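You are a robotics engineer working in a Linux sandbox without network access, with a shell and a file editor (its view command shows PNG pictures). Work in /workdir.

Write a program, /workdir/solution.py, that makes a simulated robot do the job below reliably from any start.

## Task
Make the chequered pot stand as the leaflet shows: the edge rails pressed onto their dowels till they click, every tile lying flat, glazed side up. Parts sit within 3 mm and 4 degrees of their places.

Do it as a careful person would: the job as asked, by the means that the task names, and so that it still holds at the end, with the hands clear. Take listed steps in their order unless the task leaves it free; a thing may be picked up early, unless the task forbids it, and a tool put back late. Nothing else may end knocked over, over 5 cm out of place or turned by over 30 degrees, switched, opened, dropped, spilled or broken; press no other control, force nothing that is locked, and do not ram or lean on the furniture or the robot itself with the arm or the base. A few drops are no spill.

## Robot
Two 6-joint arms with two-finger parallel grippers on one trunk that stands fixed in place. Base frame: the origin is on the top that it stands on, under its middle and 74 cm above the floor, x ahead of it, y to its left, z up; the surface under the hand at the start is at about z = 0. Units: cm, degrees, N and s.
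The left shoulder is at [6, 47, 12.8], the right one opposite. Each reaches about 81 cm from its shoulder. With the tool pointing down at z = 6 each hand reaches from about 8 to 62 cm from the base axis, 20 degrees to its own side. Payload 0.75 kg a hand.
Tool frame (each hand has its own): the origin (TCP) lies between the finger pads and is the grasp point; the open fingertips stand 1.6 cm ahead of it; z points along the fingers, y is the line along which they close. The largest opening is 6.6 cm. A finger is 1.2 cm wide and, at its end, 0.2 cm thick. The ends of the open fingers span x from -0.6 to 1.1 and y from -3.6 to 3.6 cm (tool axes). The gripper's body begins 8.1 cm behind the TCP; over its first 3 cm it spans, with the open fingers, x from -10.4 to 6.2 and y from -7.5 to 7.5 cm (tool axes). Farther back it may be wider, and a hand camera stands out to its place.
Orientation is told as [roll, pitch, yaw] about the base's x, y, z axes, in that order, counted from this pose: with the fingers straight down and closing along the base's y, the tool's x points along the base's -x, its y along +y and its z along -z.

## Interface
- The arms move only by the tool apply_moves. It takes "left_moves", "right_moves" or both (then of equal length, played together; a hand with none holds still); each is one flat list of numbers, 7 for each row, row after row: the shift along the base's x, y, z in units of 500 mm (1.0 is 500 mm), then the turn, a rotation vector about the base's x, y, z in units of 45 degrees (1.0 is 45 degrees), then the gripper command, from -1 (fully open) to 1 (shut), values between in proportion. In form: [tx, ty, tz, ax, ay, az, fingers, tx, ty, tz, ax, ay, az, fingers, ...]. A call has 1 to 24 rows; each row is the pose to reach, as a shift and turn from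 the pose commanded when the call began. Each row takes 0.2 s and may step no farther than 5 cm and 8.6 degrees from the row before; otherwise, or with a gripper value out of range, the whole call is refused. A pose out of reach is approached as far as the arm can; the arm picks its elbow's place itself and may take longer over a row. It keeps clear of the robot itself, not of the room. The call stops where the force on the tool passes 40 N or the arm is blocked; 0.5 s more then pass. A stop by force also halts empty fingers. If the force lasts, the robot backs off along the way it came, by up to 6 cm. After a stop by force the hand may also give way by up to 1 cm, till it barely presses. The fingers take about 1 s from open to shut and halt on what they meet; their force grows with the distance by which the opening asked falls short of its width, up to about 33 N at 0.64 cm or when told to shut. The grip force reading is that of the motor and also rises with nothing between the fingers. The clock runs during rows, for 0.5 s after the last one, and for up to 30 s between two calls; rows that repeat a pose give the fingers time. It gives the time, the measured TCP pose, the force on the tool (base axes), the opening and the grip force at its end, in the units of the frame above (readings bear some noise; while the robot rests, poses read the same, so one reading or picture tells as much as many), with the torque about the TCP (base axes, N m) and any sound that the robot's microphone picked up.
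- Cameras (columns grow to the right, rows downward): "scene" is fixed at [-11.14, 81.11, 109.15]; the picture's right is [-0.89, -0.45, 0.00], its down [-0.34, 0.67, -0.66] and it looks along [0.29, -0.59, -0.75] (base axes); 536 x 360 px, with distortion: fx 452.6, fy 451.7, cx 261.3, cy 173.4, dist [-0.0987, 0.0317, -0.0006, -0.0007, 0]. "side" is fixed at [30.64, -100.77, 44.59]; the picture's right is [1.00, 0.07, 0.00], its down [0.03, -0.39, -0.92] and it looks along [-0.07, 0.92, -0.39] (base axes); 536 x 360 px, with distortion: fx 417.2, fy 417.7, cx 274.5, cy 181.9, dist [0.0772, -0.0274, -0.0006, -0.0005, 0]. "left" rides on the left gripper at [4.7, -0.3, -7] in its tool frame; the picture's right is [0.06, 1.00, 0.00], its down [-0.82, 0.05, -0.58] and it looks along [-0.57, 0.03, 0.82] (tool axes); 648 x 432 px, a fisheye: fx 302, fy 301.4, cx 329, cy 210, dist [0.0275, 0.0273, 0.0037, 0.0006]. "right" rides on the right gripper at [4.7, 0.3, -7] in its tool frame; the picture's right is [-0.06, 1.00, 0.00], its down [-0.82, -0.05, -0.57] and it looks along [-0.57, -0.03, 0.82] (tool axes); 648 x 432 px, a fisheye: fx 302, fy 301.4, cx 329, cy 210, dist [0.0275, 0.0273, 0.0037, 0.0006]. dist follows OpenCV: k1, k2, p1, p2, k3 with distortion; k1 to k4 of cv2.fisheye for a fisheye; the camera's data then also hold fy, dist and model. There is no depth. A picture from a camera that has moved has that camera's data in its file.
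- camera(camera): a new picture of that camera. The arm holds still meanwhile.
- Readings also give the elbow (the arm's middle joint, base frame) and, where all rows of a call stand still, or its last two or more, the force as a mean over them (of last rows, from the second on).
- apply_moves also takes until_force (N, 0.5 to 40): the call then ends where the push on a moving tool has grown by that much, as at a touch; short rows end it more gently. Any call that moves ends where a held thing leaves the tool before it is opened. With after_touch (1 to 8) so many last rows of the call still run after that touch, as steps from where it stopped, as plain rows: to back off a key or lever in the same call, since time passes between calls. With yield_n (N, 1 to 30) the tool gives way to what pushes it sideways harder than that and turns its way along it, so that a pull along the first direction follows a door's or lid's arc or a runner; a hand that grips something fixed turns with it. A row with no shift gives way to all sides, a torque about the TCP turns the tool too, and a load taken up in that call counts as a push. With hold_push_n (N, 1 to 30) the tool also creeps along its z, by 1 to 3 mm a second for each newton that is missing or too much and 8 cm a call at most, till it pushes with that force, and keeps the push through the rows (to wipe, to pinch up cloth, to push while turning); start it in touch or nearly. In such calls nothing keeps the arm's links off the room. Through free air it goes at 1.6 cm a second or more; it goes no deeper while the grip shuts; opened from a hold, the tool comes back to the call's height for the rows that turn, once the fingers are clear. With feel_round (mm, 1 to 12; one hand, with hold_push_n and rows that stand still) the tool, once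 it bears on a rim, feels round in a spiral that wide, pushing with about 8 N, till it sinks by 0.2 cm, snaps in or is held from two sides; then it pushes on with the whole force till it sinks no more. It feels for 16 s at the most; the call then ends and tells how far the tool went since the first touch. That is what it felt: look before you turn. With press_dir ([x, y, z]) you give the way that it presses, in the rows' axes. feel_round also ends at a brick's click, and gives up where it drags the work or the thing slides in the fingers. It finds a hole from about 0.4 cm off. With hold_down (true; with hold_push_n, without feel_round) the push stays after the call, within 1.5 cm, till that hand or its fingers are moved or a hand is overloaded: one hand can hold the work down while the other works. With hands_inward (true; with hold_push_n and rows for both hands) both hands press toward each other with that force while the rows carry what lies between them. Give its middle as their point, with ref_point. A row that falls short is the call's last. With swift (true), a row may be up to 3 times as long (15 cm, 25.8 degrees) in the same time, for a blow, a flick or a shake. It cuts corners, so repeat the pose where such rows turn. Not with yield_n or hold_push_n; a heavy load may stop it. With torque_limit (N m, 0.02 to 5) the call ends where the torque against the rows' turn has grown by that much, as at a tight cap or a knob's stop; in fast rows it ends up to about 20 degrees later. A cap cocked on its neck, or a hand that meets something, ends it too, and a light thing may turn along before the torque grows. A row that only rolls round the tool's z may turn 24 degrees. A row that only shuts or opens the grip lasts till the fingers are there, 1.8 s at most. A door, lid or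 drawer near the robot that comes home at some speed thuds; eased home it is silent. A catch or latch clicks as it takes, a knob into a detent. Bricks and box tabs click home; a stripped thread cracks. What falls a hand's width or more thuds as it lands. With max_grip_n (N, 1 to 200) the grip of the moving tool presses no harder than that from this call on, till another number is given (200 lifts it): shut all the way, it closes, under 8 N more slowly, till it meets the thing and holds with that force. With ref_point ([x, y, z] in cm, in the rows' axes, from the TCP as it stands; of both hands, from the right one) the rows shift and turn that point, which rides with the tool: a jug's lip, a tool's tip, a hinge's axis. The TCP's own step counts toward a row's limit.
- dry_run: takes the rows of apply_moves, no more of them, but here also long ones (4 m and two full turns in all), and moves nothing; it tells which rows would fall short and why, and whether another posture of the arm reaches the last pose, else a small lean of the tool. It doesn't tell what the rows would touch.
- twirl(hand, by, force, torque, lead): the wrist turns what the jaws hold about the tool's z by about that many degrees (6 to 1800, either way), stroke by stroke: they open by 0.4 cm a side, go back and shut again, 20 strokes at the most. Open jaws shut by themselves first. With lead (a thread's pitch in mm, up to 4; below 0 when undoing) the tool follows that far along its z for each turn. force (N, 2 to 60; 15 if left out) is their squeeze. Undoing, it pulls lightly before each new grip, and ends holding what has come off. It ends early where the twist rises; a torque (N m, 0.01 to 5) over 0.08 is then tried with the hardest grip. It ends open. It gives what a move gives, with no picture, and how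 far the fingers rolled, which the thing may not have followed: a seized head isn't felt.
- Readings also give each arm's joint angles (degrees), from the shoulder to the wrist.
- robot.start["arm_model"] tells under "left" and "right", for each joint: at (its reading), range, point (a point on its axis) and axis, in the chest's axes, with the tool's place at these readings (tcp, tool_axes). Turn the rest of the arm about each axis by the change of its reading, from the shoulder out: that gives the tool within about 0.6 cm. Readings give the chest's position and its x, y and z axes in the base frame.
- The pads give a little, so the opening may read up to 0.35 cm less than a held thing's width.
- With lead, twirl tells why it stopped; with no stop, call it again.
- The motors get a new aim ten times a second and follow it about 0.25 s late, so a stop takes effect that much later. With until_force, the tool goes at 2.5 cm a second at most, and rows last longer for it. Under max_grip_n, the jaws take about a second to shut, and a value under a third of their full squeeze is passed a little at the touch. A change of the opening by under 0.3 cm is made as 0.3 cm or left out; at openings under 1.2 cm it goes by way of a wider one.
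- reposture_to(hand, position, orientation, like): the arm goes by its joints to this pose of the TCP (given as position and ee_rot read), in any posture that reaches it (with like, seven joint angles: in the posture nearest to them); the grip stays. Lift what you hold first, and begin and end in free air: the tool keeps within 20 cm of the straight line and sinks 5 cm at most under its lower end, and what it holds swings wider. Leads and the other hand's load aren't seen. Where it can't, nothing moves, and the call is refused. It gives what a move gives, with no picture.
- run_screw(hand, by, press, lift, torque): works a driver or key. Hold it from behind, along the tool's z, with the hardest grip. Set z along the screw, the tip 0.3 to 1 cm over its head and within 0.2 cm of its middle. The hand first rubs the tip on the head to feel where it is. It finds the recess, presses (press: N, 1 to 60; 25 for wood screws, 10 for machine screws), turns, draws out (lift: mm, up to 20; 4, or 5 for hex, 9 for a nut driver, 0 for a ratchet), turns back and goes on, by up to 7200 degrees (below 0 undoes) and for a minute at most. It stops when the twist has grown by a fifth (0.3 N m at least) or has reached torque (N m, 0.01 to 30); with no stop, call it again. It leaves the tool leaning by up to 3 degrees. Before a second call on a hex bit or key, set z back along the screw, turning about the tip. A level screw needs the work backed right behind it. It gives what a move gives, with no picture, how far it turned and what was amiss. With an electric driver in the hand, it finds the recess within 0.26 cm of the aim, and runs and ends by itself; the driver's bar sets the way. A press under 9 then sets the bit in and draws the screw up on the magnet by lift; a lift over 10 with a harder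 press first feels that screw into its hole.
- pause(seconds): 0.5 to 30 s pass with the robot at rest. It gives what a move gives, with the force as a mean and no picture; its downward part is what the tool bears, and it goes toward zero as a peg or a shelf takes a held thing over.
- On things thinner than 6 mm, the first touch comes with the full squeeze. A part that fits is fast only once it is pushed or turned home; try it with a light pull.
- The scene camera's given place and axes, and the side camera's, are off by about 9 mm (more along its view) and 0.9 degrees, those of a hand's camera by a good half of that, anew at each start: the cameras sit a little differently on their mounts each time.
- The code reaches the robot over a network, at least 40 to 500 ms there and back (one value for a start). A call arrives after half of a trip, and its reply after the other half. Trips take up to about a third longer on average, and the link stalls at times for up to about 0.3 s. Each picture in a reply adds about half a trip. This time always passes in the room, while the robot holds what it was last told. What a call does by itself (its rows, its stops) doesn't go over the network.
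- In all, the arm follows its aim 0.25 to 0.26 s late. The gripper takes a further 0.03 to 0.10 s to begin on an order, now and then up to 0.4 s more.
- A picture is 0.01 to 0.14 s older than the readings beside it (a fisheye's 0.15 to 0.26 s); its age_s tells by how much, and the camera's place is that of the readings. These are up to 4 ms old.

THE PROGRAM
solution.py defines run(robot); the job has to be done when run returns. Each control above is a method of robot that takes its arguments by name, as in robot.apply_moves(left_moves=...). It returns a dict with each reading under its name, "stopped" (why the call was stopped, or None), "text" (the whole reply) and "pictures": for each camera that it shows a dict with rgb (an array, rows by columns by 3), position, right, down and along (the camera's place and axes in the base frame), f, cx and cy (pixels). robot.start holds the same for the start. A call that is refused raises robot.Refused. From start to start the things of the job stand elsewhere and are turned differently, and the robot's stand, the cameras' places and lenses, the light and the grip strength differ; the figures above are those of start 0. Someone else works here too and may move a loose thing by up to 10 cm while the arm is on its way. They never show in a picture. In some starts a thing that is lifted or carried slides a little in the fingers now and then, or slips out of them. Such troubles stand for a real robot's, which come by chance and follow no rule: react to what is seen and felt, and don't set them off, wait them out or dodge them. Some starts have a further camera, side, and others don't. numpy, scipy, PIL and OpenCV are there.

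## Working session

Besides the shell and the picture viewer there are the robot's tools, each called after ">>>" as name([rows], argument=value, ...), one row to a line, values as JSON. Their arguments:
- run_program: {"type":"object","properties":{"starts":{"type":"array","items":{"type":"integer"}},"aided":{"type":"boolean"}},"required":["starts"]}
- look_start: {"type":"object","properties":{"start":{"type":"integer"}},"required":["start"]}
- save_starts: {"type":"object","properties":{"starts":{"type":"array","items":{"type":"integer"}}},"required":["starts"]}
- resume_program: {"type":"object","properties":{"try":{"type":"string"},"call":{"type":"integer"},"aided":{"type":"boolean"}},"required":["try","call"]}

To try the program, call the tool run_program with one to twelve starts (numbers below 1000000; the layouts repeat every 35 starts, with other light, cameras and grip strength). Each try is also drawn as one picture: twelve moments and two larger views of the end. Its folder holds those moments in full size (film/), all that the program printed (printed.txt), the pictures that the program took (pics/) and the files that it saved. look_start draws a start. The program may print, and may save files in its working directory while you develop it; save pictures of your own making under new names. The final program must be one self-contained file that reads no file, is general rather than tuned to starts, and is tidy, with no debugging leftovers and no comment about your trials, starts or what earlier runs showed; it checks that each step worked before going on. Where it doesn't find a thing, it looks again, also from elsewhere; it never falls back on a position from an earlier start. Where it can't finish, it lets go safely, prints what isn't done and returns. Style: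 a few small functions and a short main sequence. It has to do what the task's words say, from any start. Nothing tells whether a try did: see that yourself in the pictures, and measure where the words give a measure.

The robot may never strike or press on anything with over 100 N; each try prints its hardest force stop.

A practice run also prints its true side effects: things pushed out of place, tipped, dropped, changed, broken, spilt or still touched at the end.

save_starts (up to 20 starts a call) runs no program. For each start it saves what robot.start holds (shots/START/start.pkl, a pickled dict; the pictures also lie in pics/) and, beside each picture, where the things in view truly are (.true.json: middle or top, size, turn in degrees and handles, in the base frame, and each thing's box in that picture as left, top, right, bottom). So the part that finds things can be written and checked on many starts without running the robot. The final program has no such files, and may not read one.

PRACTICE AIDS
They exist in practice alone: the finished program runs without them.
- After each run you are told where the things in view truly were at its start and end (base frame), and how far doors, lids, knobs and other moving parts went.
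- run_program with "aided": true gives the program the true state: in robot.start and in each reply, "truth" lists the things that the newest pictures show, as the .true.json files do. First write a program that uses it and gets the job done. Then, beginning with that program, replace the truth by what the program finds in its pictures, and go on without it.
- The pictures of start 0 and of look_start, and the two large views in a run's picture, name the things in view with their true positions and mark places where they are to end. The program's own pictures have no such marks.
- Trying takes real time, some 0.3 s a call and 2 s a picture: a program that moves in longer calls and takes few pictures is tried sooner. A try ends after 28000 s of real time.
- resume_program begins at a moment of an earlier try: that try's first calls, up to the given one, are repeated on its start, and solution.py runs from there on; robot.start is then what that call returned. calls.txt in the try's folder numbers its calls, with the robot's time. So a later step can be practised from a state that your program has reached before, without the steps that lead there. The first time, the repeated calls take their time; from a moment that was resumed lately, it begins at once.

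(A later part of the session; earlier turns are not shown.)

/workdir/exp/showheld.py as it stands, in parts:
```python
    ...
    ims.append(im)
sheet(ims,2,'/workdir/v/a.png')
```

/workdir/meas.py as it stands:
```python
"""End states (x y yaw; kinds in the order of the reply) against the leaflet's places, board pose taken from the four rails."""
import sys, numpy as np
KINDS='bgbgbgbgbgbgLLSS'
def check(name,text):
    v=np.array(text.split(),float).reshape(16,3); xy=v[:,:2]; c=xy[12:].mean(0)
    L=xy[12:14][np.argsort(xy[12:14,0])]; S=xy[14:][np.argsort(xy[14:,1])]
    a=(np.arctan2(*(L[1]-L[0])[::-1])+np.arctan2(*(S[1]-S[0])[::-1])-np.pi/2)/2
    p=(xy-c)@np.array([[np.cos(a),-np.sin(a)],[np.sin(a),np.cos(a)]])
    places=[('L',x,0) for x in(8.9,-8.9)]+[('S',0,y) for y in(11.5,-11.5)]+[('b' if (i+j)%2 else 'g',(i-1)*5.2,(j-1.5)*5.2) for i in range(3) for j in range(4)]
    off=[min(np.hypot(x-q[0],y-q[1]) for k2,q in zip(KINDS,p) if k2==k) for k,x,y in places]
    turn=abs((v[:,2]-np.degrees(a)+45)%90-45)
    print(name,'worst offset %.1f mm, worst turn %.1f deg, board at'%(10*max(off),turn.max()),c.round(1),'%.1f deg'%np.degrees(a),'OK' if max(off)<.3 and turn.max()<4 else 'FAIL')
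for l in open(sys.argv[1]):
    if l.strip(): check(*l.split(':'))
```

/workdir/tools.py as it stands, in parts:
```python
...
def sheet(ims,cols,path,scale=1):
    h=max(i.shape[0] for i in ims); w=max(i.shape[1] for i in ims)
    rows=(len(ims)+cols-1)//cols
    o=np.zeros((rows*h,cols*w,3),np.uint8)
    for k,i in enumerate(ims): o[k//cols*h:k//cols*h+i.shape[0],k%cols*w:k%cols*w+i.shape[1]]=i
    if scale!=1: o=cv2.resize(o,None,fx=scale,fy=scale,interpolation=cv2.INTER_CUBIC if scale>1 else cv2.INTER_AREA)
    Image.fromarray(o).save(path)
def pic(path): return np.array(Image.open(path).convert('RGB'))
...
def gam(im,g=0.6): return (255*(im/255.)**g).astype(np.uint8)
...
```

```bash
cd /workdir; cmp solution.py runs/034_start140/solution.py && echo same; cat > end034.txt <<'E'
140: 36.8 -2.2 90 31.6 -2.2 180 42.1 -7.5 0 42.0 -2.2 90 42.1 3.0 -90 42.0 -12.6 180 36.9 -12.7 90 36.9 -7.4 0 31.6 3.0 -90 31.6 -12.6 -90 31.6 -7.5 90 36.8 3.0 180 45.7 -4.8 -90 27.9 -4.8 -90 36.8 6.7 90 36.9 -16.3 90
112: 31.5 12.6 180 36.7 12.6 -91 41.9 2.1 0 41.8 -3.0 0 36.7 7.4 -90 31.4 -2.9 -90 36.7 -3.0 90 41.9 7.4 90 42.0 12.6 -90 36.7 2.2 -90 31.5 2.3 90 31.5 7.5 -90 45.6 4.7 -90 27.8 4.9 -90 36.8 16.3 90 36.6 -6.7 90
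113: 41.8 3.0 -180 36.6 3.0 90 41.9 -7.4 -90 36.6 -7.4 180 36.6 -2.3 -90 41.8 -2.3 -180 31.4 -7.5 -90 41.8 -12.6 90 31.5 3.0 -90 31.4 -12.6 -90 36.6 -12.7 -180 31.4 -2.2 90 45.5 -4.8 -90 27.7 -4.9 -90 36.6 6.7 90 36.6 -16.3 90
114: 41.8 3.0 90 36.6 3.0 -90 41.8 -7.5 90 31.4 -12.6 -90 31.5 2.9 0 41.9 -12.6 180 31.5 -7.4 90 31.4 -2.3 180 36.6 -2.3 -90 36.6 -7.4 -90 36.6 -12.7 0 41.9 -2.3 -90 45.5 -4.9 -90 27.7 -4.9 -90 36.7 6.6 90 36.6 -16.4 90
115: 31.6 3.0 0 31.7 -2.3 0 42.1 -7.5 -90 31.7 -12.7 0 42.1 2.9 -180 36.9 -7.5 90 31.7 -7.5 -90 36.9 2.9 0 36.9 -2.2 90 42.1 -12.7 90 36.9 -12.7 -90 42.1 -2.3 -89 45.8 -4.8 -90 28.0 -4.9 -90 36.9 6.6 90 36.9 -16.4 90
116: 31.7 3.1 91 36.9 3.1 91 31.8 -7.4 -89 37.0 -7.3 -179 42.1 3.2 1 42.3 -12.4 91 37.1 -12.5 -89 31.9 -12.5 -90 37.0 -2.0 -179 42.2 -2.0 1 42.2 -7.3 1 31.8 -2.1 1 45.9 -4.6 -89 28.1 -4.8 -89 36.8 6.8 91 37.1 -16.2 91
117: 41.9 12.9 91 36.6 12.8 -90 36.9 -2.8 -179 31.7 -2.8 91 36.7 7.7 -89 36.7 2.4 -179 31.6 2.3 -89 31.5 7.6 -179 31.4 12.8 -89 42.1 -2.7 -90 42.0 2.4 1 41.9 7.7 -179 45.7 5.1 -89 27.9 4.9 -89 36.6 16.5 91 36.9 -6.5 91
118: 42.0 2.4 179 36.9 12.9 -1 42.1 12.7 -1 36.8 2.5 -91 36.8 7.7 -91 31.4 -2.7 89 31.5 2.6 89 31.6 7.8 89 31.8 12.9 -91 41.8 -2.9 -91 36.7 -2.8 -91 42.0 7.6 179 45.7 4.9 -91 27.9 5.2 -91 37.0 16.6 89 36.6 -6.4 89
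119: 36.5 7.6 91 31.4 7.5 1 41.9 2.4 91 41.8 7.6 -179 31.4 12.6 -89 31.5 -2.9 -179 31.5 2.3 91 36.6 2.4 0 41.7 12.8 1 41.9 -2.8 -89 36.7 -2.9 -179 36.6 12.7 -179 45.5 5.0 -89 27.7 4.8 -89 36.5 16.4 91 36.8 -6.6 91
120: 42.0 2.8 90 31.6 -2.5 90 31.6 -7.7 -90 42.0 -2.4 -90 36.8 -2.5 -90 36.8 -7.7 0 36.9 -12.9 -90 42.0 -12.9 -90 31.6 2.8 -90 31.7 -12.9 90 42.0 -7.6 -180 36.8 2.7 -90 45.7 -5.0 -90 27.9 -5.1 -90 36.8 6.4 90 36.9 -16.6 90
121: 31.7 3.0 -90 31.7 -2.2 180 42.1 -7.5 -90 42.0 -12.7 -90 36.8 -2.3 90 36.8 -7.5 0 31.6 -7.5 -90 42.0 -2.3 0 42.1 2.9 180 31.7 -12.7 -90 36.8 -12.7 0 36.9 2.9 0 45.8 -4.9 -90 28.0 -4.9 -90 36.8 -16.4 90 36.9 6.6 -90
122: 31.4 -2.8 0 41.9 2.5 -180 41.8 7.7 90 31.4 -7.9 -90 31.5 7.7 -90 41.8 -7.9 0 41.8 -2.6 90 36.6 7.7 -180 36.6 2.5 -90 36.6 -2.7 -180 36.7 -7.9 -180 31.4 2.5 -180 27.7 -0.1 -90 45.5 -0.1 -90 36.6 -11.6 90 36.6 11.4 90
E
python3 meas.py end034.txt
cat > ends.py <<'E'
import sys,glob
from tools import *
ims=[]
for d in sorted(glob.glob(f'/workdir/runs/{sys.argv[1]}_start*')):
    im=gam(pic(sorted(glob.glob(d+'/film/*.png'))[-1]),.8); h,w=im.shape[:2]
    im=cv2.resize(im[int(.2*h):int(.85*h),int(.33*w):int(.85*w)],(320,270),interpolation=cv2.INTER_CUBIC)
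    cv2.putText(im,d[-3:],(4,20),0,.7,(255,255,0),2); ims.append(im)
sheet(ims,4,'/workdir/v/a.png')
E
python3 ends.py 034
```

```text
same
140 worst offset 1.3 mm, worst turn 0.1 deg, board at [36.8 -4.8] 0.1 deg OK
112 worst offset 0.9 mm, worst turn 0.6 deg, board at [36.7  4.8] -0.6 deg OK
113 worst offset 1.3 mm, worst turn 0.2 deg, board at [36.6 -4.8] 0.2 deg OK
114 worst offset 1.4 mm, worst turn 0.1 deg, board at [36.6 -4.9] -0.1 deg OK
115 worst offset 1.2 mm, worst turn 0.8 deg, board at [36.9 -4.9] 0.2 deg OK
116 worst offset 1.2 mm, worst turn 0.7 deg, board at [37.  -4.7] 0.7 deg OK
117 worst offset 1.1 mm, worst turn 0.7 deg, board at [36.8  5. ] 0.7 deg OK
118 worst offset 1.1 mm, worst turn 0.0 deg, board at [36.8  5.1] -1.0 deg OK
119 worst offset 1.4 mm, worst turn 0.7 deg, board at [36.6  4.9] 0.7 deg OK
120 worst offset 1.0 mm, worst turn 0.3 deg, board at [36.8 -5.1] 0.3 deg OK
121 worst offset 0.9 mm, worst turn 0.1 deg, board at [36.9 -4.9] -0.1 deg OK
122 worst offset 1.0 mm, worst turn 0.0 deg, board at [36.6 -0.1] 0.0 deg OK
```

View /workdir/v/a.png

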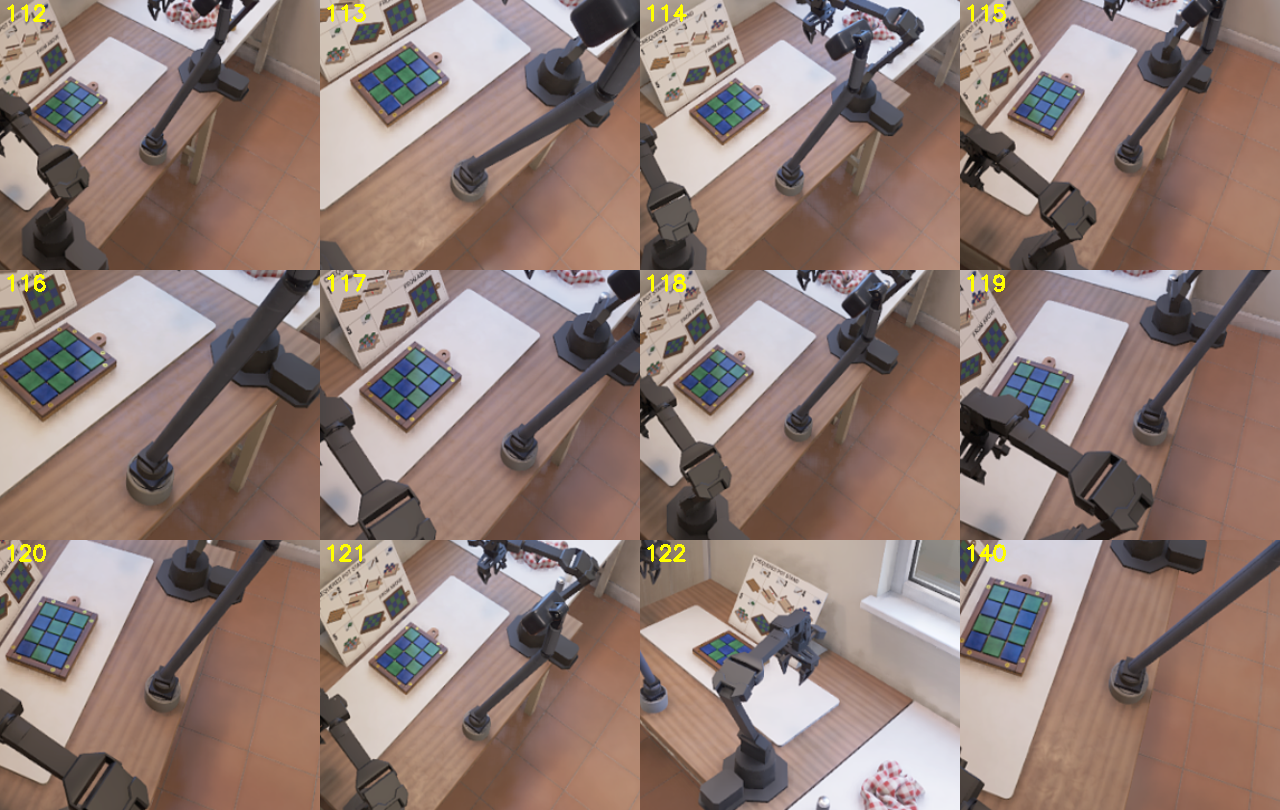

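>>> run_program(starts=[123,124,125,126,127,128,129,130,131,132,133,134])

```text
start 123: the program ran to its end; ended at 1082 s after 509 calls; force stops 0; side effects: none; picture: runs/035_start123/film.png
truly, at the start (base frame, cm): blue tile middle [19.1, 19.0, 1.8], turned 119.0 degrees; green tile middle [32.5, 41.5, 1.8], turned -86.0 degrees; blue tile middle [18.0, -28.7, 1.5], turned -134.0 degrees; green tile middle [19.1, -11.8, 1.8], turned 128.0 degrees; blue tile middle [31.4, 34.5, 1.8], turned 102.0 degrees; green tile middle [37.6, -39.0, 1.8], turned -178.0 degrees; blue tile middle [36.6, -28.6, 1.8], turned -79.0 degrees; green tile middle [20.7, 27.2, 1.8], turned 175.0 degrees; blue tile middle [32.5, 25.5, 1.8], turned -91.0 degrees; green tile middle [35.0, -17.7, 1.8], turned 18.0 degrees; blue tile middle [28.1, -30.1, 1.8], turned 104.0 degrees; green tile middle [22.9, 46.5, 1.6], turned -110.0 degrees; long edge rail middle [41.5, 32.8, 1.8], turned -90.0 degrees; long edge rail middle [47.0, 32.8, 1.8], turned -90.0 degrees; short edge rail middle [41.5, -27.0, 1.8], turned 0.0 degrees; short edge rail middle [47.0, -27.0, 1.8], turned 0.0 degrees
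truly, at the end (base frame, cm): blue tile middle [41.7, 13.0, 3.4], turned -179.0 degrees; green tile middle [41.8, 7.7, 3.4], turned -178.0 degrees; blue tile middle [41.9, 2.5, 3.4], turned -179.0 degrees; green tile middle [42.0, -2.7, 3.4], turned -179.0 degrees; blue tile middle [31.2, 12.7, 3.4], turned 91.0 degrees; green tile middle [31.6, -2.9, 3.4], turned -89.0 degrees; blue tile middle [36.9, -2.8, 3.4], turned 1.0 degrees; green tile middle [36.5, 12.8, 3.4], turned -178.0 degrees; blue tile middle [36.6, 7.7, 3.4], turned -89.0 degrees; green tile middle [36.7, 2.4, 3.4], turned 91.0 degrees; blue tile middle [31.5, 2.4, 3.4], turned -179.0 degrees; green tile middle [31.3, 7.5, 3.4], turned -179.0 degrees; long edge rail middle [45.5, 5.2, 3.4], turned -89.0 degrees; long edge rail middle [27.8, 4.8, 3.4], turned -89.0 degrees; short edge rail middle [36.4, 16.5, 3.4], turned 91.0 degrees; short edge rail middle [36.9, -6.5, 3.4], turned 91.0 degrees
All rails have clicked and all tiles lie flat.

start 124: the program ran to its end; ended at 1133 s after 530 calls; force stops 0; side effects: none; picture: runs/035_start124/film.png
truly, at the start (base frame, cm): blue tile middle [12.0, 32.7, 0.6], turned -148.0 degrees; green tile middle [31.1, 43.2, 1.8], turned 129.0 degrees; blue tile middle [18.5, 3.7, 1.7], turned -166.0 degrees; green tile middle [20.5, -36.1, 1.8], turned -146.0 degrees; blue tile middle [36.6, 34.0, 1.8], turned 171.0 degrees; green tile middle [30.9, -40.4, 1.7], turned 154.0 degrees; blue tile middle [52.0, -28.6, 1.5], turned -2.0 degrees; green tile middle [21.1, 10.9, 1.8], turned -86.0 degrees; blue tile middle [31.5, 26.6, 1.8], turned -113.0 degrees; green tile middle [32.5, -19.5, 1.8], turned -92.0 degrees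; blue tile middle [11.0, -13.0, 0.6], turned -91.0 degrees; green tile middle [19.8, 20.2, 1.8], turned 77.0 degrees; long edge rail middle [41.5, 32.8, 1.8], turned -90.0 degrees; long edge rail middle [47.0, 32.8, 1.8], turned -90.0 degrees; short edge rail middle [41.5, -27.0, 1.8], turned 0.0 degrees; short edge rail middle [47.0, -27.0, 1.8], turned 0.0 degrees
truly, at the end (base frame, cm): blue tile middle [41.3, 12.8, 3.4], turned -90.0 degrees; green tile middle [41.3, 7.5, 3.4], turned 0.0 degrees; blue tile middle [36.1, 7.6, 3.4], turned -90.0 degrees; green tile middle [41.3, -2.8, 3.4], turned 0.0 degrees; blue tile middle [30.8, 12.7, 3.4], turned -180.0 degrees; green tile middle [30.9, -2.9, 3.4], turned -90.0 degrees; blue tile middle [36.1, -2.9, 3.4], turned 0.0 degrees; green tile middle [30.9, 7.5, 3.4], turned -89.0 degrees; blue tile middle [41.4, 2.3, 3.4], turned -180.0 degrees; green tile middle [36.1, 2.4, 3.4], turned -90.0 degrees; blue tile middle [30.9, 2.4, 3.4], turned -90.0 degrees; green tile middle [36.0, 12.8, 3.4], turned 90.0 degrees; long edge rail middle [45.0, 5.0, 3.4], turned 90.0 degrees; long edge rail middle [27.2, 4.9, 3.4], turned -90.0 degrees; short edge rail middle [36.1, 16.5, 3.4], turned 90.0 degrees; short edge rail middle [36.2, -6.5, 3.4], turned 90.0 degrees
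Setback: the blue tile isn't where it was.
All rails have clicked and all tiles lie flat.

start 125: the program ran to its end; ended at 1057 s after 528 calls; force stops 0; side effects: none; picture: runs/035_start125/film.png
truly, at the start (base frame, cm): blue tile middle [17.5, 14.4, 1.4], turned 128.0 degrees; green tile middle [32.5, 41.5, 1.8], turned -86.0 degrees; blue tile middle [7.1, -31.8, 0.6], turned 169.0 degrees; green tile middle [16.7, -17.4, 1.3], turned -48.0 degrees; blue tile middle [36.0, 33.2, 1.8], turned 75.0 degrees; green tile middle [33.0, -26.8, 1.8], turned -33.0 degrees; blue tile middle [43.2, -39.9, 1.8], turned -176.0 degrees; green tile middle [23.1, 37.9, 1.8], turned 149.0 degrees; blue tile middle [32.5, 25.5, 1.8], turned -91.0 degrees; green tile middle [33.5, -18.0, 1.8], turned -122.0 degrees; blue tile middle [19.9, -25.3, 1.8], turned 76.0 degrees; green tile middle [17.1, 29.0, 1.3], turned -10.0 degrees; long edge rail middle [41.5, 32.8, 1.8], turned -90.0 degrees; long edge rail middle [47.0, 32.8, 1.8], turned -90.0 degrees; short edge rail middle [41.5, -27.0, 1.8], turned 0.0 degrees; short edge rail middle [47.0, -27.0, 1.8], turned 0.0 degrees
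truly, at the end (base frame, cm): blue tile middle [31.7, 13.3, 3.4], turned -179.0 degrees; green tile middle [42.2, 8.3, 3.4], turned -89.0 degrees; blue tile middle [37.2, -2.2, 3.4], turned -89.0 degrees; green tile middle [42.4, -2.1, 3.4], turned 2.0 degrees; blue tile middle [37.0, 8.1, 3.4], turned 91.0 degrees; green tile middle [37.1, 3.0, 3.4], turned 1.0 degrees; blue tile middle [31.9, 2.9, 3.4], turned -89.0 degrees; green tile middle [31.8, 8.1, 3.4], turned 91.0 degrees; blue tile middle [42.1, 13.4, 3.4], turned -89.0 degrees; green tile middle [32.0, -2.3, 3.4], turned -89.0 degrees; blue tile middle [42.3, 3.1, 3.4], turned -89.0 degrees; green tile middle [36.9, 13.4, 3.4], turned 1.0 degrees; long edge rail middle [46.0, 5.7, 3.4], turned -89.0 degrees; long edge rail middle [28.2, 5.4, 3.4], turned -89.0 degrees; short edge rail middle [36.9, 17.1, 3.4], turned 91.0 degrees; short edge rail middle [37.3, -5.9, 3.4], turned 91.0 degrees
All rails have clicked and all tiles lie flat.

start 126: the program ran to its end; ended at 1067 s after 568 calls; force stops 0; side effects: none; picture: runs/035_start126/film.png
truly, at the start (base frame, cm): blue tile middle [12.1, 24.6, 0.6], turned -106.0 degrees; green tile middle [31.8, 45.0, 1.8], turned 76.0 degrees; blue tile middle [18.6, -4.9, 1.7], turned -21.0 degrees; green tile middle [24.3, -17.0, 1.8], turned 129.0 degrees; blue tile middle [32.5, 33.5, 1.8], turned -88.0 degrees; green tile middle [36.6, -35.0, 1.8], turned 174.0 degrees; blue tile middle [32.5, -27.5, 1.8], turned -87.0 degrees; green tile middle [14.7, 16.6, 0.6], turned -131.0 degrees; blue tile middle [32.5, 25.5, 1.8], turned -91.0 degrees; green tile middle [32.5, -19.5, 1.8], turned -92.0 degrees; blue tile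 middle [27.3, -40.8, 1.5], turned 74.0 degrees; green tile middle [23.4, 44.8, 1.8], turned -37.0 degrees; long edge rail middle [41.5, 32.8, 1.8], turned -90.0 degrees; long edge rail middle [47.0, 32.8, 1.8], turned -90.0 degrees; short edge rail middle [41.5, -27.0, 1.8], turned 0.0 degrees; short edge rail middle [47.0, -27.0, 1.8], turned 0.0 degrees
truly, at the end (base frame, cm): blue tile middle [36.8, 7.6, 3.4], turned -90.0 degrees; green tile middle [36.8, 12.8, 3.4], turned 1.0 degrees; blue tile middle [36.9, -2.9, 3.4], turned 90.0 degrees; green tile middle [31.7, -2.9, 3.4], turned 90.0 degrees; blue tile middle [42.0, 12.9, 3.4], turned -90.0 degrees; green tile middle [42.1, -2.8, 3.4], turned -90.0 degrees; blue tile middle [31.6, 2.3, 3.4], turned 0.0 degrees; green tile middle [31.6, 7.5, 3.4], turned -90.0 degrees; blue tile middle [31.5, 12.7, 3.4], turned -90.0 degrees; green tile middle [36.8, 2.4, 3.4], turned -90.0 degrees; blue tile middle [42.1, 2.4, 3.4], turned -180.0 degrees; green tile middle [42.0, 7.6, 3.4], turned -180.0 degrees; long edge rail middle [45.7, 5.0, 3.4], turned -90.0 degrees; long edge rail middle [27.9, 4.9, 3.4], turned -90.0 degrees; short edge rail middle [36.8, 16.5, 3.4], turned 90.0 degrees; short edge rail middle [36.9, -6.5, 3.4], turned 90.0 degrees
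Setback: the blue tile isn't where it was.
Setback: stopped in row 5 (right hand): the held thing left the tool; the commanded pose is now the measured one.
All rails have clicked and all tiles lie flat.

start 127: the program ran to its end; ended at 1018 s after 523 calls; force stops 0; side effects: none; picture: runs/035_start127/film.png
truly, at the start (base frame, cm): blue tile middle [20.5, 34.5, 1.8], turned -105.0 degrees; green tile middle [34.0, 47.3, 1.5], turned 51.0 degrees; blue tile middle [19.1, -8.0, 1.8], turned -138.0 degrees; green tile middle [18.2, -22.9, 1.5], turned 71.0 degrees; blue tile middle [31.3, 38.8, 1.8], turned 40.0 degrees; green tile middle [41.1, -41.1, 1.5], turned -160.0 degrees; blue tile middle [32.4, -33.9, 1.8], turned 179.0 degrees; green tile middle [18.0, 5.8, 1.5], turned 163.0 degrees; blue tile middle [52.4, 28.6, 1.4], turned 4.0 degrees; green tile middle [32.5, -19.5, 1.8], turned -92.0 degrees; blue tile middle [20.5, -31.7, 1.8], turned -1.0 degrees; green tile middle [17.1, 20.6, 1.3], turned 109.0 degrees; long edge rail middle [41.5, 32.8, 1.8], turned -90.0 degrees; long edge rail middle [47.0, 32.8, 1.8], turned -90.0 degrees; short edge rail middle [41.5, -27.0, 1.8], turned 0.0 degrees; short edge rail middle [47.0, -27.0, 1.8], turned 0.0 degrees
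truly, at the end (base frame, cm): blue tile middle [36.4, 7.9, 3.4], turned -89.0 degrees; green tile middle [36.3, 13.1, 3.4], turned 1.0 degrees; blue tile middle [41.8, 2.9, 3.4], turned -89.0 degrees; green tile middle [41.8, -2.4, 3.4], turned -89.0 degrees; blue tile middle [41.6, 13.2, 3.4], turned 1.0 degrees; green tile middle [31.4, -2.6, 3.4], turned 1.0 degrees; blue tile middle [31.3, 2.6, 3.4], turned -89.0 degrees; green tile middle [41.6, 8.0, 3.4], turned -89.0 degrees; blue tile middle [31.1, 13.1, 3.4], turned 91.0 degrees; green tile middle [36.5, 2.7, 3.4], turned -179.0 degrees; blue tile middle [36.6, -2.4, 3.4], turned 91.0 degrees; green tile middle [31.2, 7.8, 3.4], turned -179.0 degrees; long edge rail middle [45.4, 5.5, 3.4], turned -89.0 degrees; long edge rail middle [27.6, 5.1, 3.4], turned -89.0 degrees; short edge rail middle [36.3, 16.8, 3.4], turned 91.0 degrees; short edge rail middle [36.7, -6.2, 3.4], turned 91.0 degrees
Setback: the long rail isn't where it was.
All rails have clicked and all tiles lie flat.

start 128: the program ran to its end; ended at 1132 s after 519 calls; force stops 0; side effects: none; picture: runs/035_start128/film.png
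truly, at the start (base frame, cm): blue tile middle [21.1, 12.6, 1.8], turned -163.0 degrees; green tile middle [32.3, 39.1, 1.8], turned 7.0 degrees; blue tile middle [17.7, -3.6, 1.4], turned 177.0 degrees; green tile middle [21.9, -34.8, 1.8], turned 1.0 degrees; blue tile middle [34.4, 27.5, 1.8], turned -23.0 degrees; green tile middle [41.8, -45.7, 1.5], turned 89.0 degrees; blue tile middle [32.6, -37.8, 1.8], turned 90.0 degrees; green tile middle [12.8, 24.2, 0.6], turned 21.0 degrees; blue tile middle [32.5, 20.5, 1.8], turned -91.0 degrees; green tile middle [34.7, -21.9, 1.8], turned -106.0 degrees; blue tile middle [8.1, -11.3, 0.6], turned -42.0 degrees; green tile middle [23.9, 26.6, 1.8], turned 153.0 degrees; long edge rail middle [41.5, 27.8, 1.8], turned -90.0 degrees; long edge rail middle [47.0, 27.8, 1.8], turned -90.0 degrees; short edge rail middle [41.5, -32.0, 1.8], turned 0.0 degrees; short edge rail middle [47.0, -32.0, 1.8], turned 0.0 degrees
truly, at the end (base frame, cm): blue tile middle [36.9, 2.4, 3.4], turned 180.0 degrees; green tile middle [42.1, 2.5, 3.4], turned -90.0 degrees; blue tile middle [42.1, -2.8, 3.4], turned -90.0 degrees; green tile middle [36.8, -2.7, 3.4], turned 90.0 degrees; blue tile middle [31.7, 7.8, 3.4], turned 0.0 degrees; green tile middle [42.0, -7.9, 3.4], turned 180.0 degrees; blue tile middle [36.8, -8.0, 3.4], turned 90.0 degrees; green tile middle [36.9, 7.7, 3.4], turned 0.0 degrees; blue tile middle [42.1, 7.7, 3.4], turned -90.0 degrees; green tile middle [31.6, -7.9, 3.4], turned -90.0 degrees; blue tile middle [31.6, -2.7, 3.4], turned -90.0 degrees; green tile middle [31.7, 2.5, 3.4], turned 90.0 degrees; long edge rail middle [28.0, -0.1, 3.4], turned -90.0 degrees; long edge rail middle [45.8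, -0.2, 3.4], turned -90.0 degrees; short edge rail middle [36.8, -11.6, 3.4], turned 90.0 degrees; short edge rail middle [36.9, 11.4, 3.4], turned 90.0 degrees
All rails have clicked and all tiles lie flat.

start 129: the program ran to its end; ended at 1090 s after 552 calls; force stops 0; side effects: none; picture: runs/035_start129/film.png
truly, at the start (base frame, cm): blue tile middle [12.2, 27.7, 0.6], turned 79.0 degrees; green tile middle [32.7, 41.7, 1.6], turned -91.0 degrees; blue tile middle [16.3, -23.5, 1.3], turned 133.0 degrees; green tile middle [24.0, -36.9, 1.8], turned -10.0 degrees; blue tile middle [32.5, 28.5, 1.8], turned -87.0 degrees; green tile middle [35.4, -40.4, 1.8], turned -80.0 degrees; blue tile middle [32.5, -32.5, 1.8], turned -87.0 degrees; green tile middle [22.3, 0.1, 1.8], turned 61.0 degrees; blue tile middle [32.5, 20.5, 1.8], turned -91.0 degrees; green tile middle [35.9, -22.0, 1.8], turned -34.0 degrees; blue tile middle [11.1, -33.2, 0.6], turned -135.0 degrees; green tile middle [7.2, 10.8, 0.6], turned -122.0 degrees; long edge rail middle [41.5, 27.8, 1.8], turned -90.0 degrees; long edge rail middle [47.0, 27.8, 1.8], turned -90.0 degrees; short edge rail middle [41.5, -32.0, 1.8], turned 0.0 degrees; short edge rail middle [47.0, -32.0, 1.8], turned 0.0 degrees
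truly, at the end (base frame, cm): blue tile middle [31.8, 7.7, 3.4], turned 90.0 degrees; green tile middle [42.2, 2.3, 3.4], turned 180.0 degrees; blue tile middle [36.9, -8.0, 3.4], turned 90.0 degrees; green tile middle [42.1, -8.0, 3.4], turned 0.0 degrees; blue tile middle [37.0, 2.4, 3.4], turned 180.0 degrees; green tile middle [31.7, -8.0, 3.4], turned 0.0 degrees; blue tile middle [31.7, -2.8, 3.4], turned -90.0 degrees; green tile middle [31.7, 2.5, 3.4], turned 90.0 degrees; blue tile middle [42.2, 7.6, 3.4], turned -90.0 degrees; green tile middle [36.9, -2.8, 3.4], turned -1.0 degrees; blue tile middle [42.2, -2.9, 3.4], turned 90.0 degrees; green tile middle [37.0, 7.6, 3.4], turned -90.0 degrees; long edge rail middle [45.9, -0.3, 3.4], turned -90.0 degrees; long edge rail middle [28.1, -0.1, 3.4], turned -90.0 degrees; short edge rail middle [36.9, -11.7, 3.4], turned 90.0 degrees; short edge rail middle [37.0, 11.3, 3.4], turned 90.0 degrees
Setback: stopped in row 5 (left hand): the held thing left the tool; the commanded pose is now the measured one.
All rails have clicked and all tiles lie flat.

start 130: the program ran to its end; ended at 1285 s after 562 calls; force stops 0; side effects: none; picture: runs/035_start130/film.png
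truly, at the start (base frame, cm): blue tile middle [21.0, 39.9, 1.8], turned 79.0 degrees; green tile middle [32.9, 47.6, 1.4], turned 140.0 degrees; blue tile middle [10.2, -5.2, 0.6], turned 154.0 degrees; green tile middle [19.4, -24.2, 1.8], turned -108.0 degrees; blue tile middle [34.8, 37.7, 1.8], turned 166.0 degrees; green tile middle [43.6, -39.6, 1.8], turned 150.0 degrees; blue tile middle [32.5, -27.5, 1.8], turned -87.0 degrees; green tile middle [21.0, 8.7, 1.8], turned 103.0 degrees; blue tile middle [32.5, 25.5, 1.8], turned -91.0 degrees; green tile middle [32.5, -19.5, 1.8], turned -92.0 degrees; blue tile middle [3.9, -27.1, 0.6], turned 71.0 degrees; green tile middle [12.5, 20.4, 0.6], turned -146.0 degrees; long edge rail middle [41.5, 32.8, 1.8], turned -90.0 degrees; long edge rail middle [47.0, 32.8, 1.8], turned -90.0 degrees; short edge rail middle [41.5, -27.0, 1.8], turned 0.0 degrees; short edge rail middle [47.0, -27.0, 1.8], turned 0.0 degrees
truly, at the end (base frame, cm): blue tile middle [36.6, 7.8, 3.4], turned 92.0 degrees; green tile middle [41.7, 7.9, 3.4], turned 2.0 degrees; blue tile middle [31.5, 2.3, 3.4], turned 92.0 degrees; green tile middle [31.7, -2.9, 3.4], turned -88.0 degrees; blue tile middle [41.6, 13.1, 3.4], turned -178.0 degrees; green tile middle [42.1, -2.5, 3.4], turned -88.0 degrees; blue tile middle [42.0, 2.7, 3.4], turned -88.0 degrees; green tile middle [36.4, 12.9, 3.4], turned 92.0 degrees; blue tile middle [31.2, 12.8, 3.4], turned -88.0 degrees; green tile middle [36.7, 2.5, 3.4], turned -88.0 degrees; blue tile middle [37.0, -2.7, 3.4], turned 92.0 degrees; green tile middle [31.4, 7.5, 3.4], turned -88.0 degrees; long edge rail middle [45.6, 5.4, 3.4], turned -88.0 degrees; long edge rail middle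 [27.8, 4.8, 3.4], turned -88.0 degrees; short edge rail middle [36.3, 16.6, 3.4], turned 92.0 degrees; short edge rail middle [37.1, -6.4, 3.4], turned 92.0 degrees
Setback: stopped in row 13 (right hand): the held thing left the tool; the commanded pose is now the measured one.
Setback: stopped in row 4 (left hand): the held thing left the tool; the commanded pose is now the measured one.
All rails have clicked and all tiles lie flat.

start 131: the program ran to its end; ended at 1007 s after 522 calls; force stops 0; side effects: none; picture: runs/035_start131/film.png
truly, at the start (base frame, cm): blue tile middle [16.5, 14.6, 0.6], turned -179.0 degrees; green tile middle [36.3, 35.6, 1.8], turned -173.0 degrees; blue tile middle [18.8, -3.2, 1.8], turned 143.0 degrees; green tile middle [28.6, -48.4, 1.8], turned -123.0 degrees; blue tile middle [32.5, 23.5, 1.8], turned -88.0 degrees; green tile middle [38.7, -51.2, 1.5], turned 39.0 degrees; blue tile middle [32.5, -37.5, 1.8], turned -87.0 degrees; green tile middle [14.3, 31.9, 0.6], turned 96.0 degrees; blue tile middle [32.5, 15.5, 1.8], turned -91.0 degrees; green tile middle [31.6, -27.4, 1.8], turned -22.0 degrees; blue tile middle [18.8, -28.3, 1.8], turned 139.0 degrees; green tile middle [25.3, 36.3, 1.7], turned 65.0 degrees; long edge rail middle [41.5, 22.8, 1.8], turned -90.0 degrees; long edge rail middle [47.0, 22.8, 1.8], turned -90.0 degrees; short edge rail middle [41.5, -37.0, 1.8], turned 0.0 degrees; short edge rail middle [47.0, -37.0, 1.8], turned 0.0 degrees
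truly, at the end (base frame, cm): blue tile middle [36.7, -2.6, 3.4], turned -180.0 degrees; green tile middle [31.5, -2.6, 3.4], turned 90.0 degrees; blue tile middle [36.7, -13.1, 3.4], turned 90.0 degrees; green tile middle [31.5, -13.0, 3.4], turned -90.0 degrees; blue tile middle [42.0, 2.5, 3.4], turned -180.0 degrees; green tile middle [36.7, -7.8, 3.4], turned -180.0 degrees; blue tile middle [41.9, -7.8, 3.4], turned 0.0 degrees; green tile middle [41.9, -2.6, 3.4], turned -90.0 degrees; blue tile middle [31.6, 2.6, 3.4], turned -90.0 degrees; green tile middle [41.9, -13.0, 3.4], turned 0.0 degrees; blue tile middle [31.5, -7.9, 3.4], turned 90.0 degrees; green tile middle [36.7, 2.6, 3.4], turned -90.0 degrees; long edge rail middle [45.6, -5.2, 3.4], turned -90.0 degrees; long edge rail middle [27.8, -5.2, 3.4], turned -90.0 degrees; short edge rail middle [36.7, 6.3, 3.4], turned 90.0 degrees; short edge rail middle [36.7, -16.7, 3.4], turned 90.0 degrees
All rails have clicked and all tiles lie flat.

start 132: the program ran to its end; ended at 1067 s after 563 calls; force stops 0; side effects: none; picture: runs/035_start132/film.png
truly, at the start (base frame, cm): blue tile middle [18.4, 11.2, 1.6], turned -29.0 degrees; green tile middle [35.0, 46.6, 1.6], turned -15.0 degrees; blue tile middle [17.8, -3.8, 1.4], turned 79.0 degrees; green tile middle [23.3, -19.5, 1.8], turned -122.0 degrees; blue tile middle [33.7, 36.9, 1.8], turned -61.0 degrees; green tile middle [33.0, -39.0, 1.8], turned 59.0 degrees; blue tile middle [31.2, -30.2, 1.8], turned 10.0 degrees; green tile middle [16.8, 36.1, 1.3], turned -148.0 degrees; blue tile middle [32.5, 25.5, 1.8], turned -91.0 degrees; green tile middle [32.4, -16.7, 1.8], turned 170.0 degrees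; blue tile middle [25.7, -41.1, 1.5], turned 175.0 degrees; green tile middle [8.0, 18.4, 0.6], turned 78.0 degrees; long edge rail middle [41.5, 32.8, 1.8], turned -90.0 degrees; long edge rail middle [47.0, 32.8, 1.8], turned -90.0 degrees; short edge rail middle [41.5, -27.0, 1.8], turned 0.0 degrees; short edge rail middle [47.0, -27.0, 1.8], turned 0.0 degrees
truly, at the end (base frame, cm): blue tile middle [31.7, 13.0, 3.4], turned 0.0 degrees; green tile middle [31.6, 7.8, 3.4], turned -90.0 degrees; blue tile middle [31.7, 2.7, 3.4], turned -180.0 degrees; green tile middle [31.7, -2.6, 3.4], turned -90.0 degrees; blue tile middle [36.8, 7.9, 3.4], turned -90.0 degrees; green tile middle [36.9, 2.7, 3.4], turned 90.0 degrees; blue tile middle [37.0, -2.5, 3.4], turned 90.0 degrees; green tile middle [36.8, 13.1, 3.4], turned -90.0 degrees; blue tile middle [42.1, 13.1, 3.4], turned -90.0 degrees; green tile middle [42.1, -2.4, 3.4], turned -180.0 degrees; blue tile middle [42.1, 2.8, 3.4], turned 0.0 degrees; green tile middle [42.0, 7.9, 3.4], turned 90.0 degrees; long edge rail middle [45.8, 5.4, 3.4], turned -90.0 degrees; long edge rail middle [28.0, 5.2, 3.4], turned -90.0 degrees; short edge rail middle [36.8, 16.8, 3.4], turned 90.0 degrees; short edge rail middle [36.9, -6.2, 3.4], turned 90.0 degrees
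Setback: the blue tile isn't where it was.
All rails have clicked and all tiles lie flat.

start 133: the program ran to its end; ended at 1085 s after 534 calls; force stops 0; side effects: none; picture: runs/035_start133/film.png
truly, at the start (base frame, cm): blue tile middle [4.5, 28.4, 0.6], turned 74.0 degrees; green tile middle [32.5, 31.5, 1.8], turned -86.0 degrees; blue tile middle [20.1, -7.1, 1.8], turned -155.0 degrees; green tile middle [19.2, -29.3, 1.8], turned -81.0 degrees; blue tile middle [32.5, 23.5, 1.8], turned -88.0 degrees; green tile middle [33.9, -50.5, 1.6], turned -128.0 degrees; blue tile middle [31.7, -40.2, 1.8], turned 25.0 degrees; green tile middle [24.8, 29.7, 1.8], turned -141.0 degrees; blue tile middle [32.5, 15.5, 1.8], turned -91.0 degrees; green tile middle [32.5, -29.5, 1.8], turned -92.0 degrees; blue tile middle [20.9, -44.8, 1.8], turned 68.0 degrees; green tile middle [16.9, 16.8, 1.3], turned -15.0 degrees; long edge rail middle [41.5, 22.8, 1.8], turned -90.0 degrees; long edge rail middle [47.0, 22.8, 1.8], turned -90.0 degrees; short edge rail middle [41.5, -37.0, 1.8], turned 0.0 degrees; short edge rail middle [47.0, -37.0, 1.8], turned 0.0 degrees
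truly, at the end (base frame, cm): blue tile middle [42.0, 2.9, 3.4], turned 0.0 degrees; green tile middle [36.8, 2.8, 3.4], turned -180.0 degrees; blue tile middle [31.7, -7.6, 3.4], turned -180.0 degrees; green tile middle [36.8, -7.6, 3.4], turned -90.0 degrees; blue tile middle [31.7, 2.9, 3.4], turned -90.0 degrees; green tile middle [31.6, -12.8, 3.4], turned -90.0 degrees; blue tile middle [36.9, -12.8, 3.4], turned 90.0 degrees; green tile middle [31.6, -2.4, 3.4], turned -180.0 degrees; blue tile middle [36.8, -2.3, 3.4], turned -90.0 degrees; green tile middle [42.0, -12.7, 3.4], turned -90.0 degrees; blue tile middle [42.0, -7.5, 3.4], turned 0.0 degrees; green tile middle [42.1, -2.4, 3.4], turned 90.0 degrees; long edge rail middle [45.7, -5.0, 3.4], turned -90.0 degrees; long edge rail middle [27.9, -5.0, 3.4], turned -90.0 degrees; short edge rail middle [36.8, 6.5, 3.4], turned 90.0 degrees; short edge rail middle [36.8, -16.5, 3.4], turned 90.0 degrees
All rails have clicked and all tiles lie flat.

start 134: the program ran to its end; ended at 1091 s after 564 calls; force stops 0; side effects: none; picture: runs/035_start134/film.png
truly, at the start (base frame, cm): blue tile middle [12.9, 11.3, 0.6], turned -59.0 degrees; green tile middle [33.3, 36.9, 1.5], turned -84.0 degrees; blue tile middle [18.7, -11.1, 1.7], turned 98.0 degrees; green tile middle [15.9, -25.7, 1.2], turned 129.0 degrees; blue tile middle [32.5, 23.5, 1.8], turned -88.0 degrees; green tile middle [44.7, -49.9, 1.8], turned -107.0 degrees; blue tile middle [33.1, -42.7, 1.8], turned -32.0 degrees; green tile middle [5.9, 23.1, 0.6], turned 143.0 degrees; blue tile middle [32.5, 15.5, 1.8], turned -91.0 degrees; green tile middle [32.5, -29.5, 1.8], turned -92.0 degrees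; blue tile middle [26.6, -51.3, 1.4], turned 170.0 degrees; green tile middle [21.5, 4.5, 1.8], turned -123.0 degrees; long edge rail middle [41.5, 22.8, 1.8], turned -90.0 degrees; long edge rail middle [47.0, 22.8, 1.8], turned -90.0 degrees; short edge rail middle [41.5, -37.0, 1.8], turned 0.0 degrees; short edge rail middle [47.0, -37.0, 1.8], turned 0.0 degrees
truly, at the end (base frame, cm): blue tile middle [36.4, -2.5, 3.4], turned 91.0 degrees; green tile middle [31.3, -2.7, 3.4], turned -179.0 degrees; blue tile middle [31.4, -7.8, 3.4], turned 91.0 degrees; green tile middle [31.4, -13.0, 3.4], turned 91.0 degrees; blue tile middle [31.2, 2.6, 3.4], turned -89.0 degrees; green tile middle [41.6, -2.4, 3.4], turned 1.0 degrees; blue tile middle [36.6, -12.9, 3.4], turned 1.0 degrees; green tile middle [36.4, 2.7, 3.4], turned 91.0 degrees; blue tile middle [41.6, 2.8, 3.4], turned -89.0 degrees; green tile middle [36.6, -7.7, 3.4], turned -89.0 degrees; blue tile middle [41.7, -7.6, 3.4], turned -89.0 degrees; green tile middle [41.9, -12.8, 3.4], turned -179.0 degrees; long edge rail middle [45.4, -4.9, 3.4], turned -89.0 degrees; long edge rail middle [27.6, -5.3, 3.4], turned -89.0 degrees; short edge rail middle [36.3, 6.4, 3.4], turned 91.0 degrees; short edge rail middle [36.8, -16.6, 3.4], turned 91.0 degrees
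All rails have clicked and all tiles lie flat.
```

```bash
cd /workdir; cmp solution.py runs/035_start134/solution.py && echo same; cat > end035.txt <<'E'
123: 41.7 13.0 -179 41.8 7.7 -178 41.9 2.5 -179 42.0 -2.7 -179 31.2 12.7 91 31.6 -2.9 -89 36.9 -2.8 1 36.5 12.8 -178 36.6 7.7 -89 36.7 2.4 91 31.5 2.4 -179 31.3 7.5 -179 45.5 5.2 -89 27.8 4.8 -89 36.4 16.5 91 36.9 -6.5 91
124: 41.3 12.8 -90 41.3 7.5 0 36.1 7.6 -90 41.3 -2.8 0 30.8 12.7 -180 30.9 -2.9 -90 36.1 -2.9 0 30.9 7.5 -89 41.4 2.3 -180 36.1 2.4 -90 30.9 2.4 -90 36.0 12.8 90 45.0 5.0 90 27.2 4.9 -90 36.1 16.5 90 36.2 -6.5 90
125: 31.7 13.3 -179 42.2 8.3 -89 37.2 -2.2 -89 42.4 -2.1 2 37.0 8.1 91 37.1 3.0 1 31.9 2.9 -89 31.8 8.1 91 42.1 13.4 -89 32.0 -2.3 -89 42.3 3.1 -89 36.9 13.4 1 46.0 5.7 -89 28.2 5.4 -89 36.9 17.1 91 37.3 -5.9 91
126: 36.8 7.6 -90 36.8 12.8 1 36.9 -2.9 90 31.7 -2.9 90 42.0 12.9 -90 42.1 -2.8 -90 31.6 2.3 0 31.6 7.5 -90 31.5 12.7 -90 36.8 2.4 -90 42.1 2.4 -180 42.0 7.6 -180 45.7 5.0 -90 27.9 4.9 -90 36.8 16.5 90 36.9 -6.5 90
127: 36.4 7.9 -89 36.3 13.1 1 41.8 2.9 -89 41.8 -2.4 -89 41.6 13.2 1 31.4 -2.6 1 31.3 2.6 -89 41.6 8.0 -89 31.1 13.1 91 36.5 2.7 -179 36.6 -2.4 91 31.2 7.8 -179 45.4 5.5 -89 27.6 5.1 -89 36.3 16.8 91 36.7 -6.2 91
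128: 36.9 2.4 180 42.1 2.5 -90 42.1 -2.8 -90 36.8 -2.7 90 31.7 7.8 0 42.0 -7.9 180 36.8 -8.0 90 36.9 7.7 0 42.1 7.7 -90 31.6 -7.9 -90 31.6 -2.7 -90 31.7 2.5 90 28.0 -0.1 -90 45.8 -0.2 -90 36.8 -11.6 90 36.9 11.4 90
129: 31.8 7.7 90 42.2 2.3 180 36.9 -8.0 90 42.1 -8.0 0 37.0 2.4 180 31.7 -8.0 0 31.7 -2.8 -90 31.7 2.5 90 42.2 7.6 -90 36.9 -2.8 -1 42.2 -2.9 90 37.0 7.6 -90 45.9 -0.3 -90 28.1 -0.1 -90 36.9 -11.7 90 37.0 11.3 90
130: 36.6 7.8 92 41.7 7.9 2 31.5 2.3 92 31.7 -2.9 -88 41.6 13.1 -178 42.1 -2.5 -88 42.0 2.7 -88 36.4 12.9 92 31.2 12.8 -88 36.7 2.5 -88 37.0 -2.7 92 31.4 7.5 -88 45.6 5.4 -88 27.8 4.8 -88 36.3 16.6 92 37.1 -6.4 92
131: 36.7 -2.6 -180 31.5 -2.6 90 36.7 -13.1 90 31.5 -13.0 -90 42.0 2.5 -180 36.7 -7.8 -180 41.9 -7.8 0 41.9 -2.6 -90 31.6 2.6 -90 41.9 -13.0 0 31.5 -7.9 90 36.7 2.6 -90 45.6 -5.2 -90 27.8 -5.2 -90 36.7 6.3 90 36.7 -16.7 90
132: 31.7 13.0 0 31.6 7.8 -90 31.7 2.7 -180 31.7 -2.6 -90 36.8 7.9 -90 36.9 2.7 90 37.0 -2.5 90 36.8 13.1 -90 42.1 13.1 -90 42.1 -2.4 -180 42.1 2.8 0 42.0 7.9 90 45.8 5.4 -90 28.0 5.2 -90 36.8 16.8 90 36.9 -6.2 90
133: 42.0 2.9 0 36.8 2.8 -180 31.7 -7.6 -180 36.8 -7.6 -90 31.7 2.9 -90 31.6 -12.8 -90 36.9 -12.8 90 31.6 -2.4 -180 36.8 -2.3 -90 42.0 -12.7 -90 42.0 -7.5 0 42.1 -2.4 90 45.7 -5.0 -90 27.9 -5.0 -90 36.8 6.5 90 36.8 -16.5 90
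134: 36.4 -2.5 91 31.3 -2.7 -179 31.4 -7.8 91 31.4 -13.0 91 31.2 2.6 -89 41.6 -2.4 1 36.6 -12.9 1 36.4 2.7 91 41.6 2.8 -89 36.6 -7.7 -89 41.7 -7.6 -89 41.9 -12.8 -179 45.4 -4.9 -89 27.6 -5.3 -89 36.3 6.4 91 36.8 -16.6 91
E
python3 meas.py end035.txt
python3 ends.py 035
```

```text
same
123 worst offset 1.1 mm, worst turn 0.7 deg, board at [36.6  5. ] 1.3 deg OK
124 worst offset 1.2 mm, worst turn 0.7 deg, board at [36.1  5. ] 0.3 deg OK
125 worst offset 0.9 mm, worst turn 1.0 deg, board at [37.1  5.6] 1.0 deg OK
126 worst offset 1.0 mm, worst turn 0.7 deg, board at [36.8  5. ] 0.3 deg OK
127 worst offset 1.1 mm, worst turn 0.1 deg, board at [36.5  5.3] 1.1 deg OK
128 worst offset 1.0 mm, worst turn 0.3 deg, board at [36.9 -0.1] -0.3 deg OK
129 worst offset 1.1 mm, worst turn 0.6 deg, board at [37.  -0.2] -0.4 deg OK
130 worst offset 1.1 mm, worst turn 0.0 deg, board at [36.7  5.1] 2.0 deg OK
131 worst offset 1.4 mm, worst turn 0.0 deg, board at [36.7 -5.2] 0.0 deg OK
132 worst offset 1.0 mm, worst turn 0.4 deg, board at [36.9  5.3] 0.4 deg OK
133 worst offset 1.4 mm, worst turn 0.0 deg, board at [36.8 -5. ] 0.0 deg OK
134 worst offset 1.0 mm, worst turn 0.3 deg, board at [36.5 -5.1] 1.3 deg OK
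```

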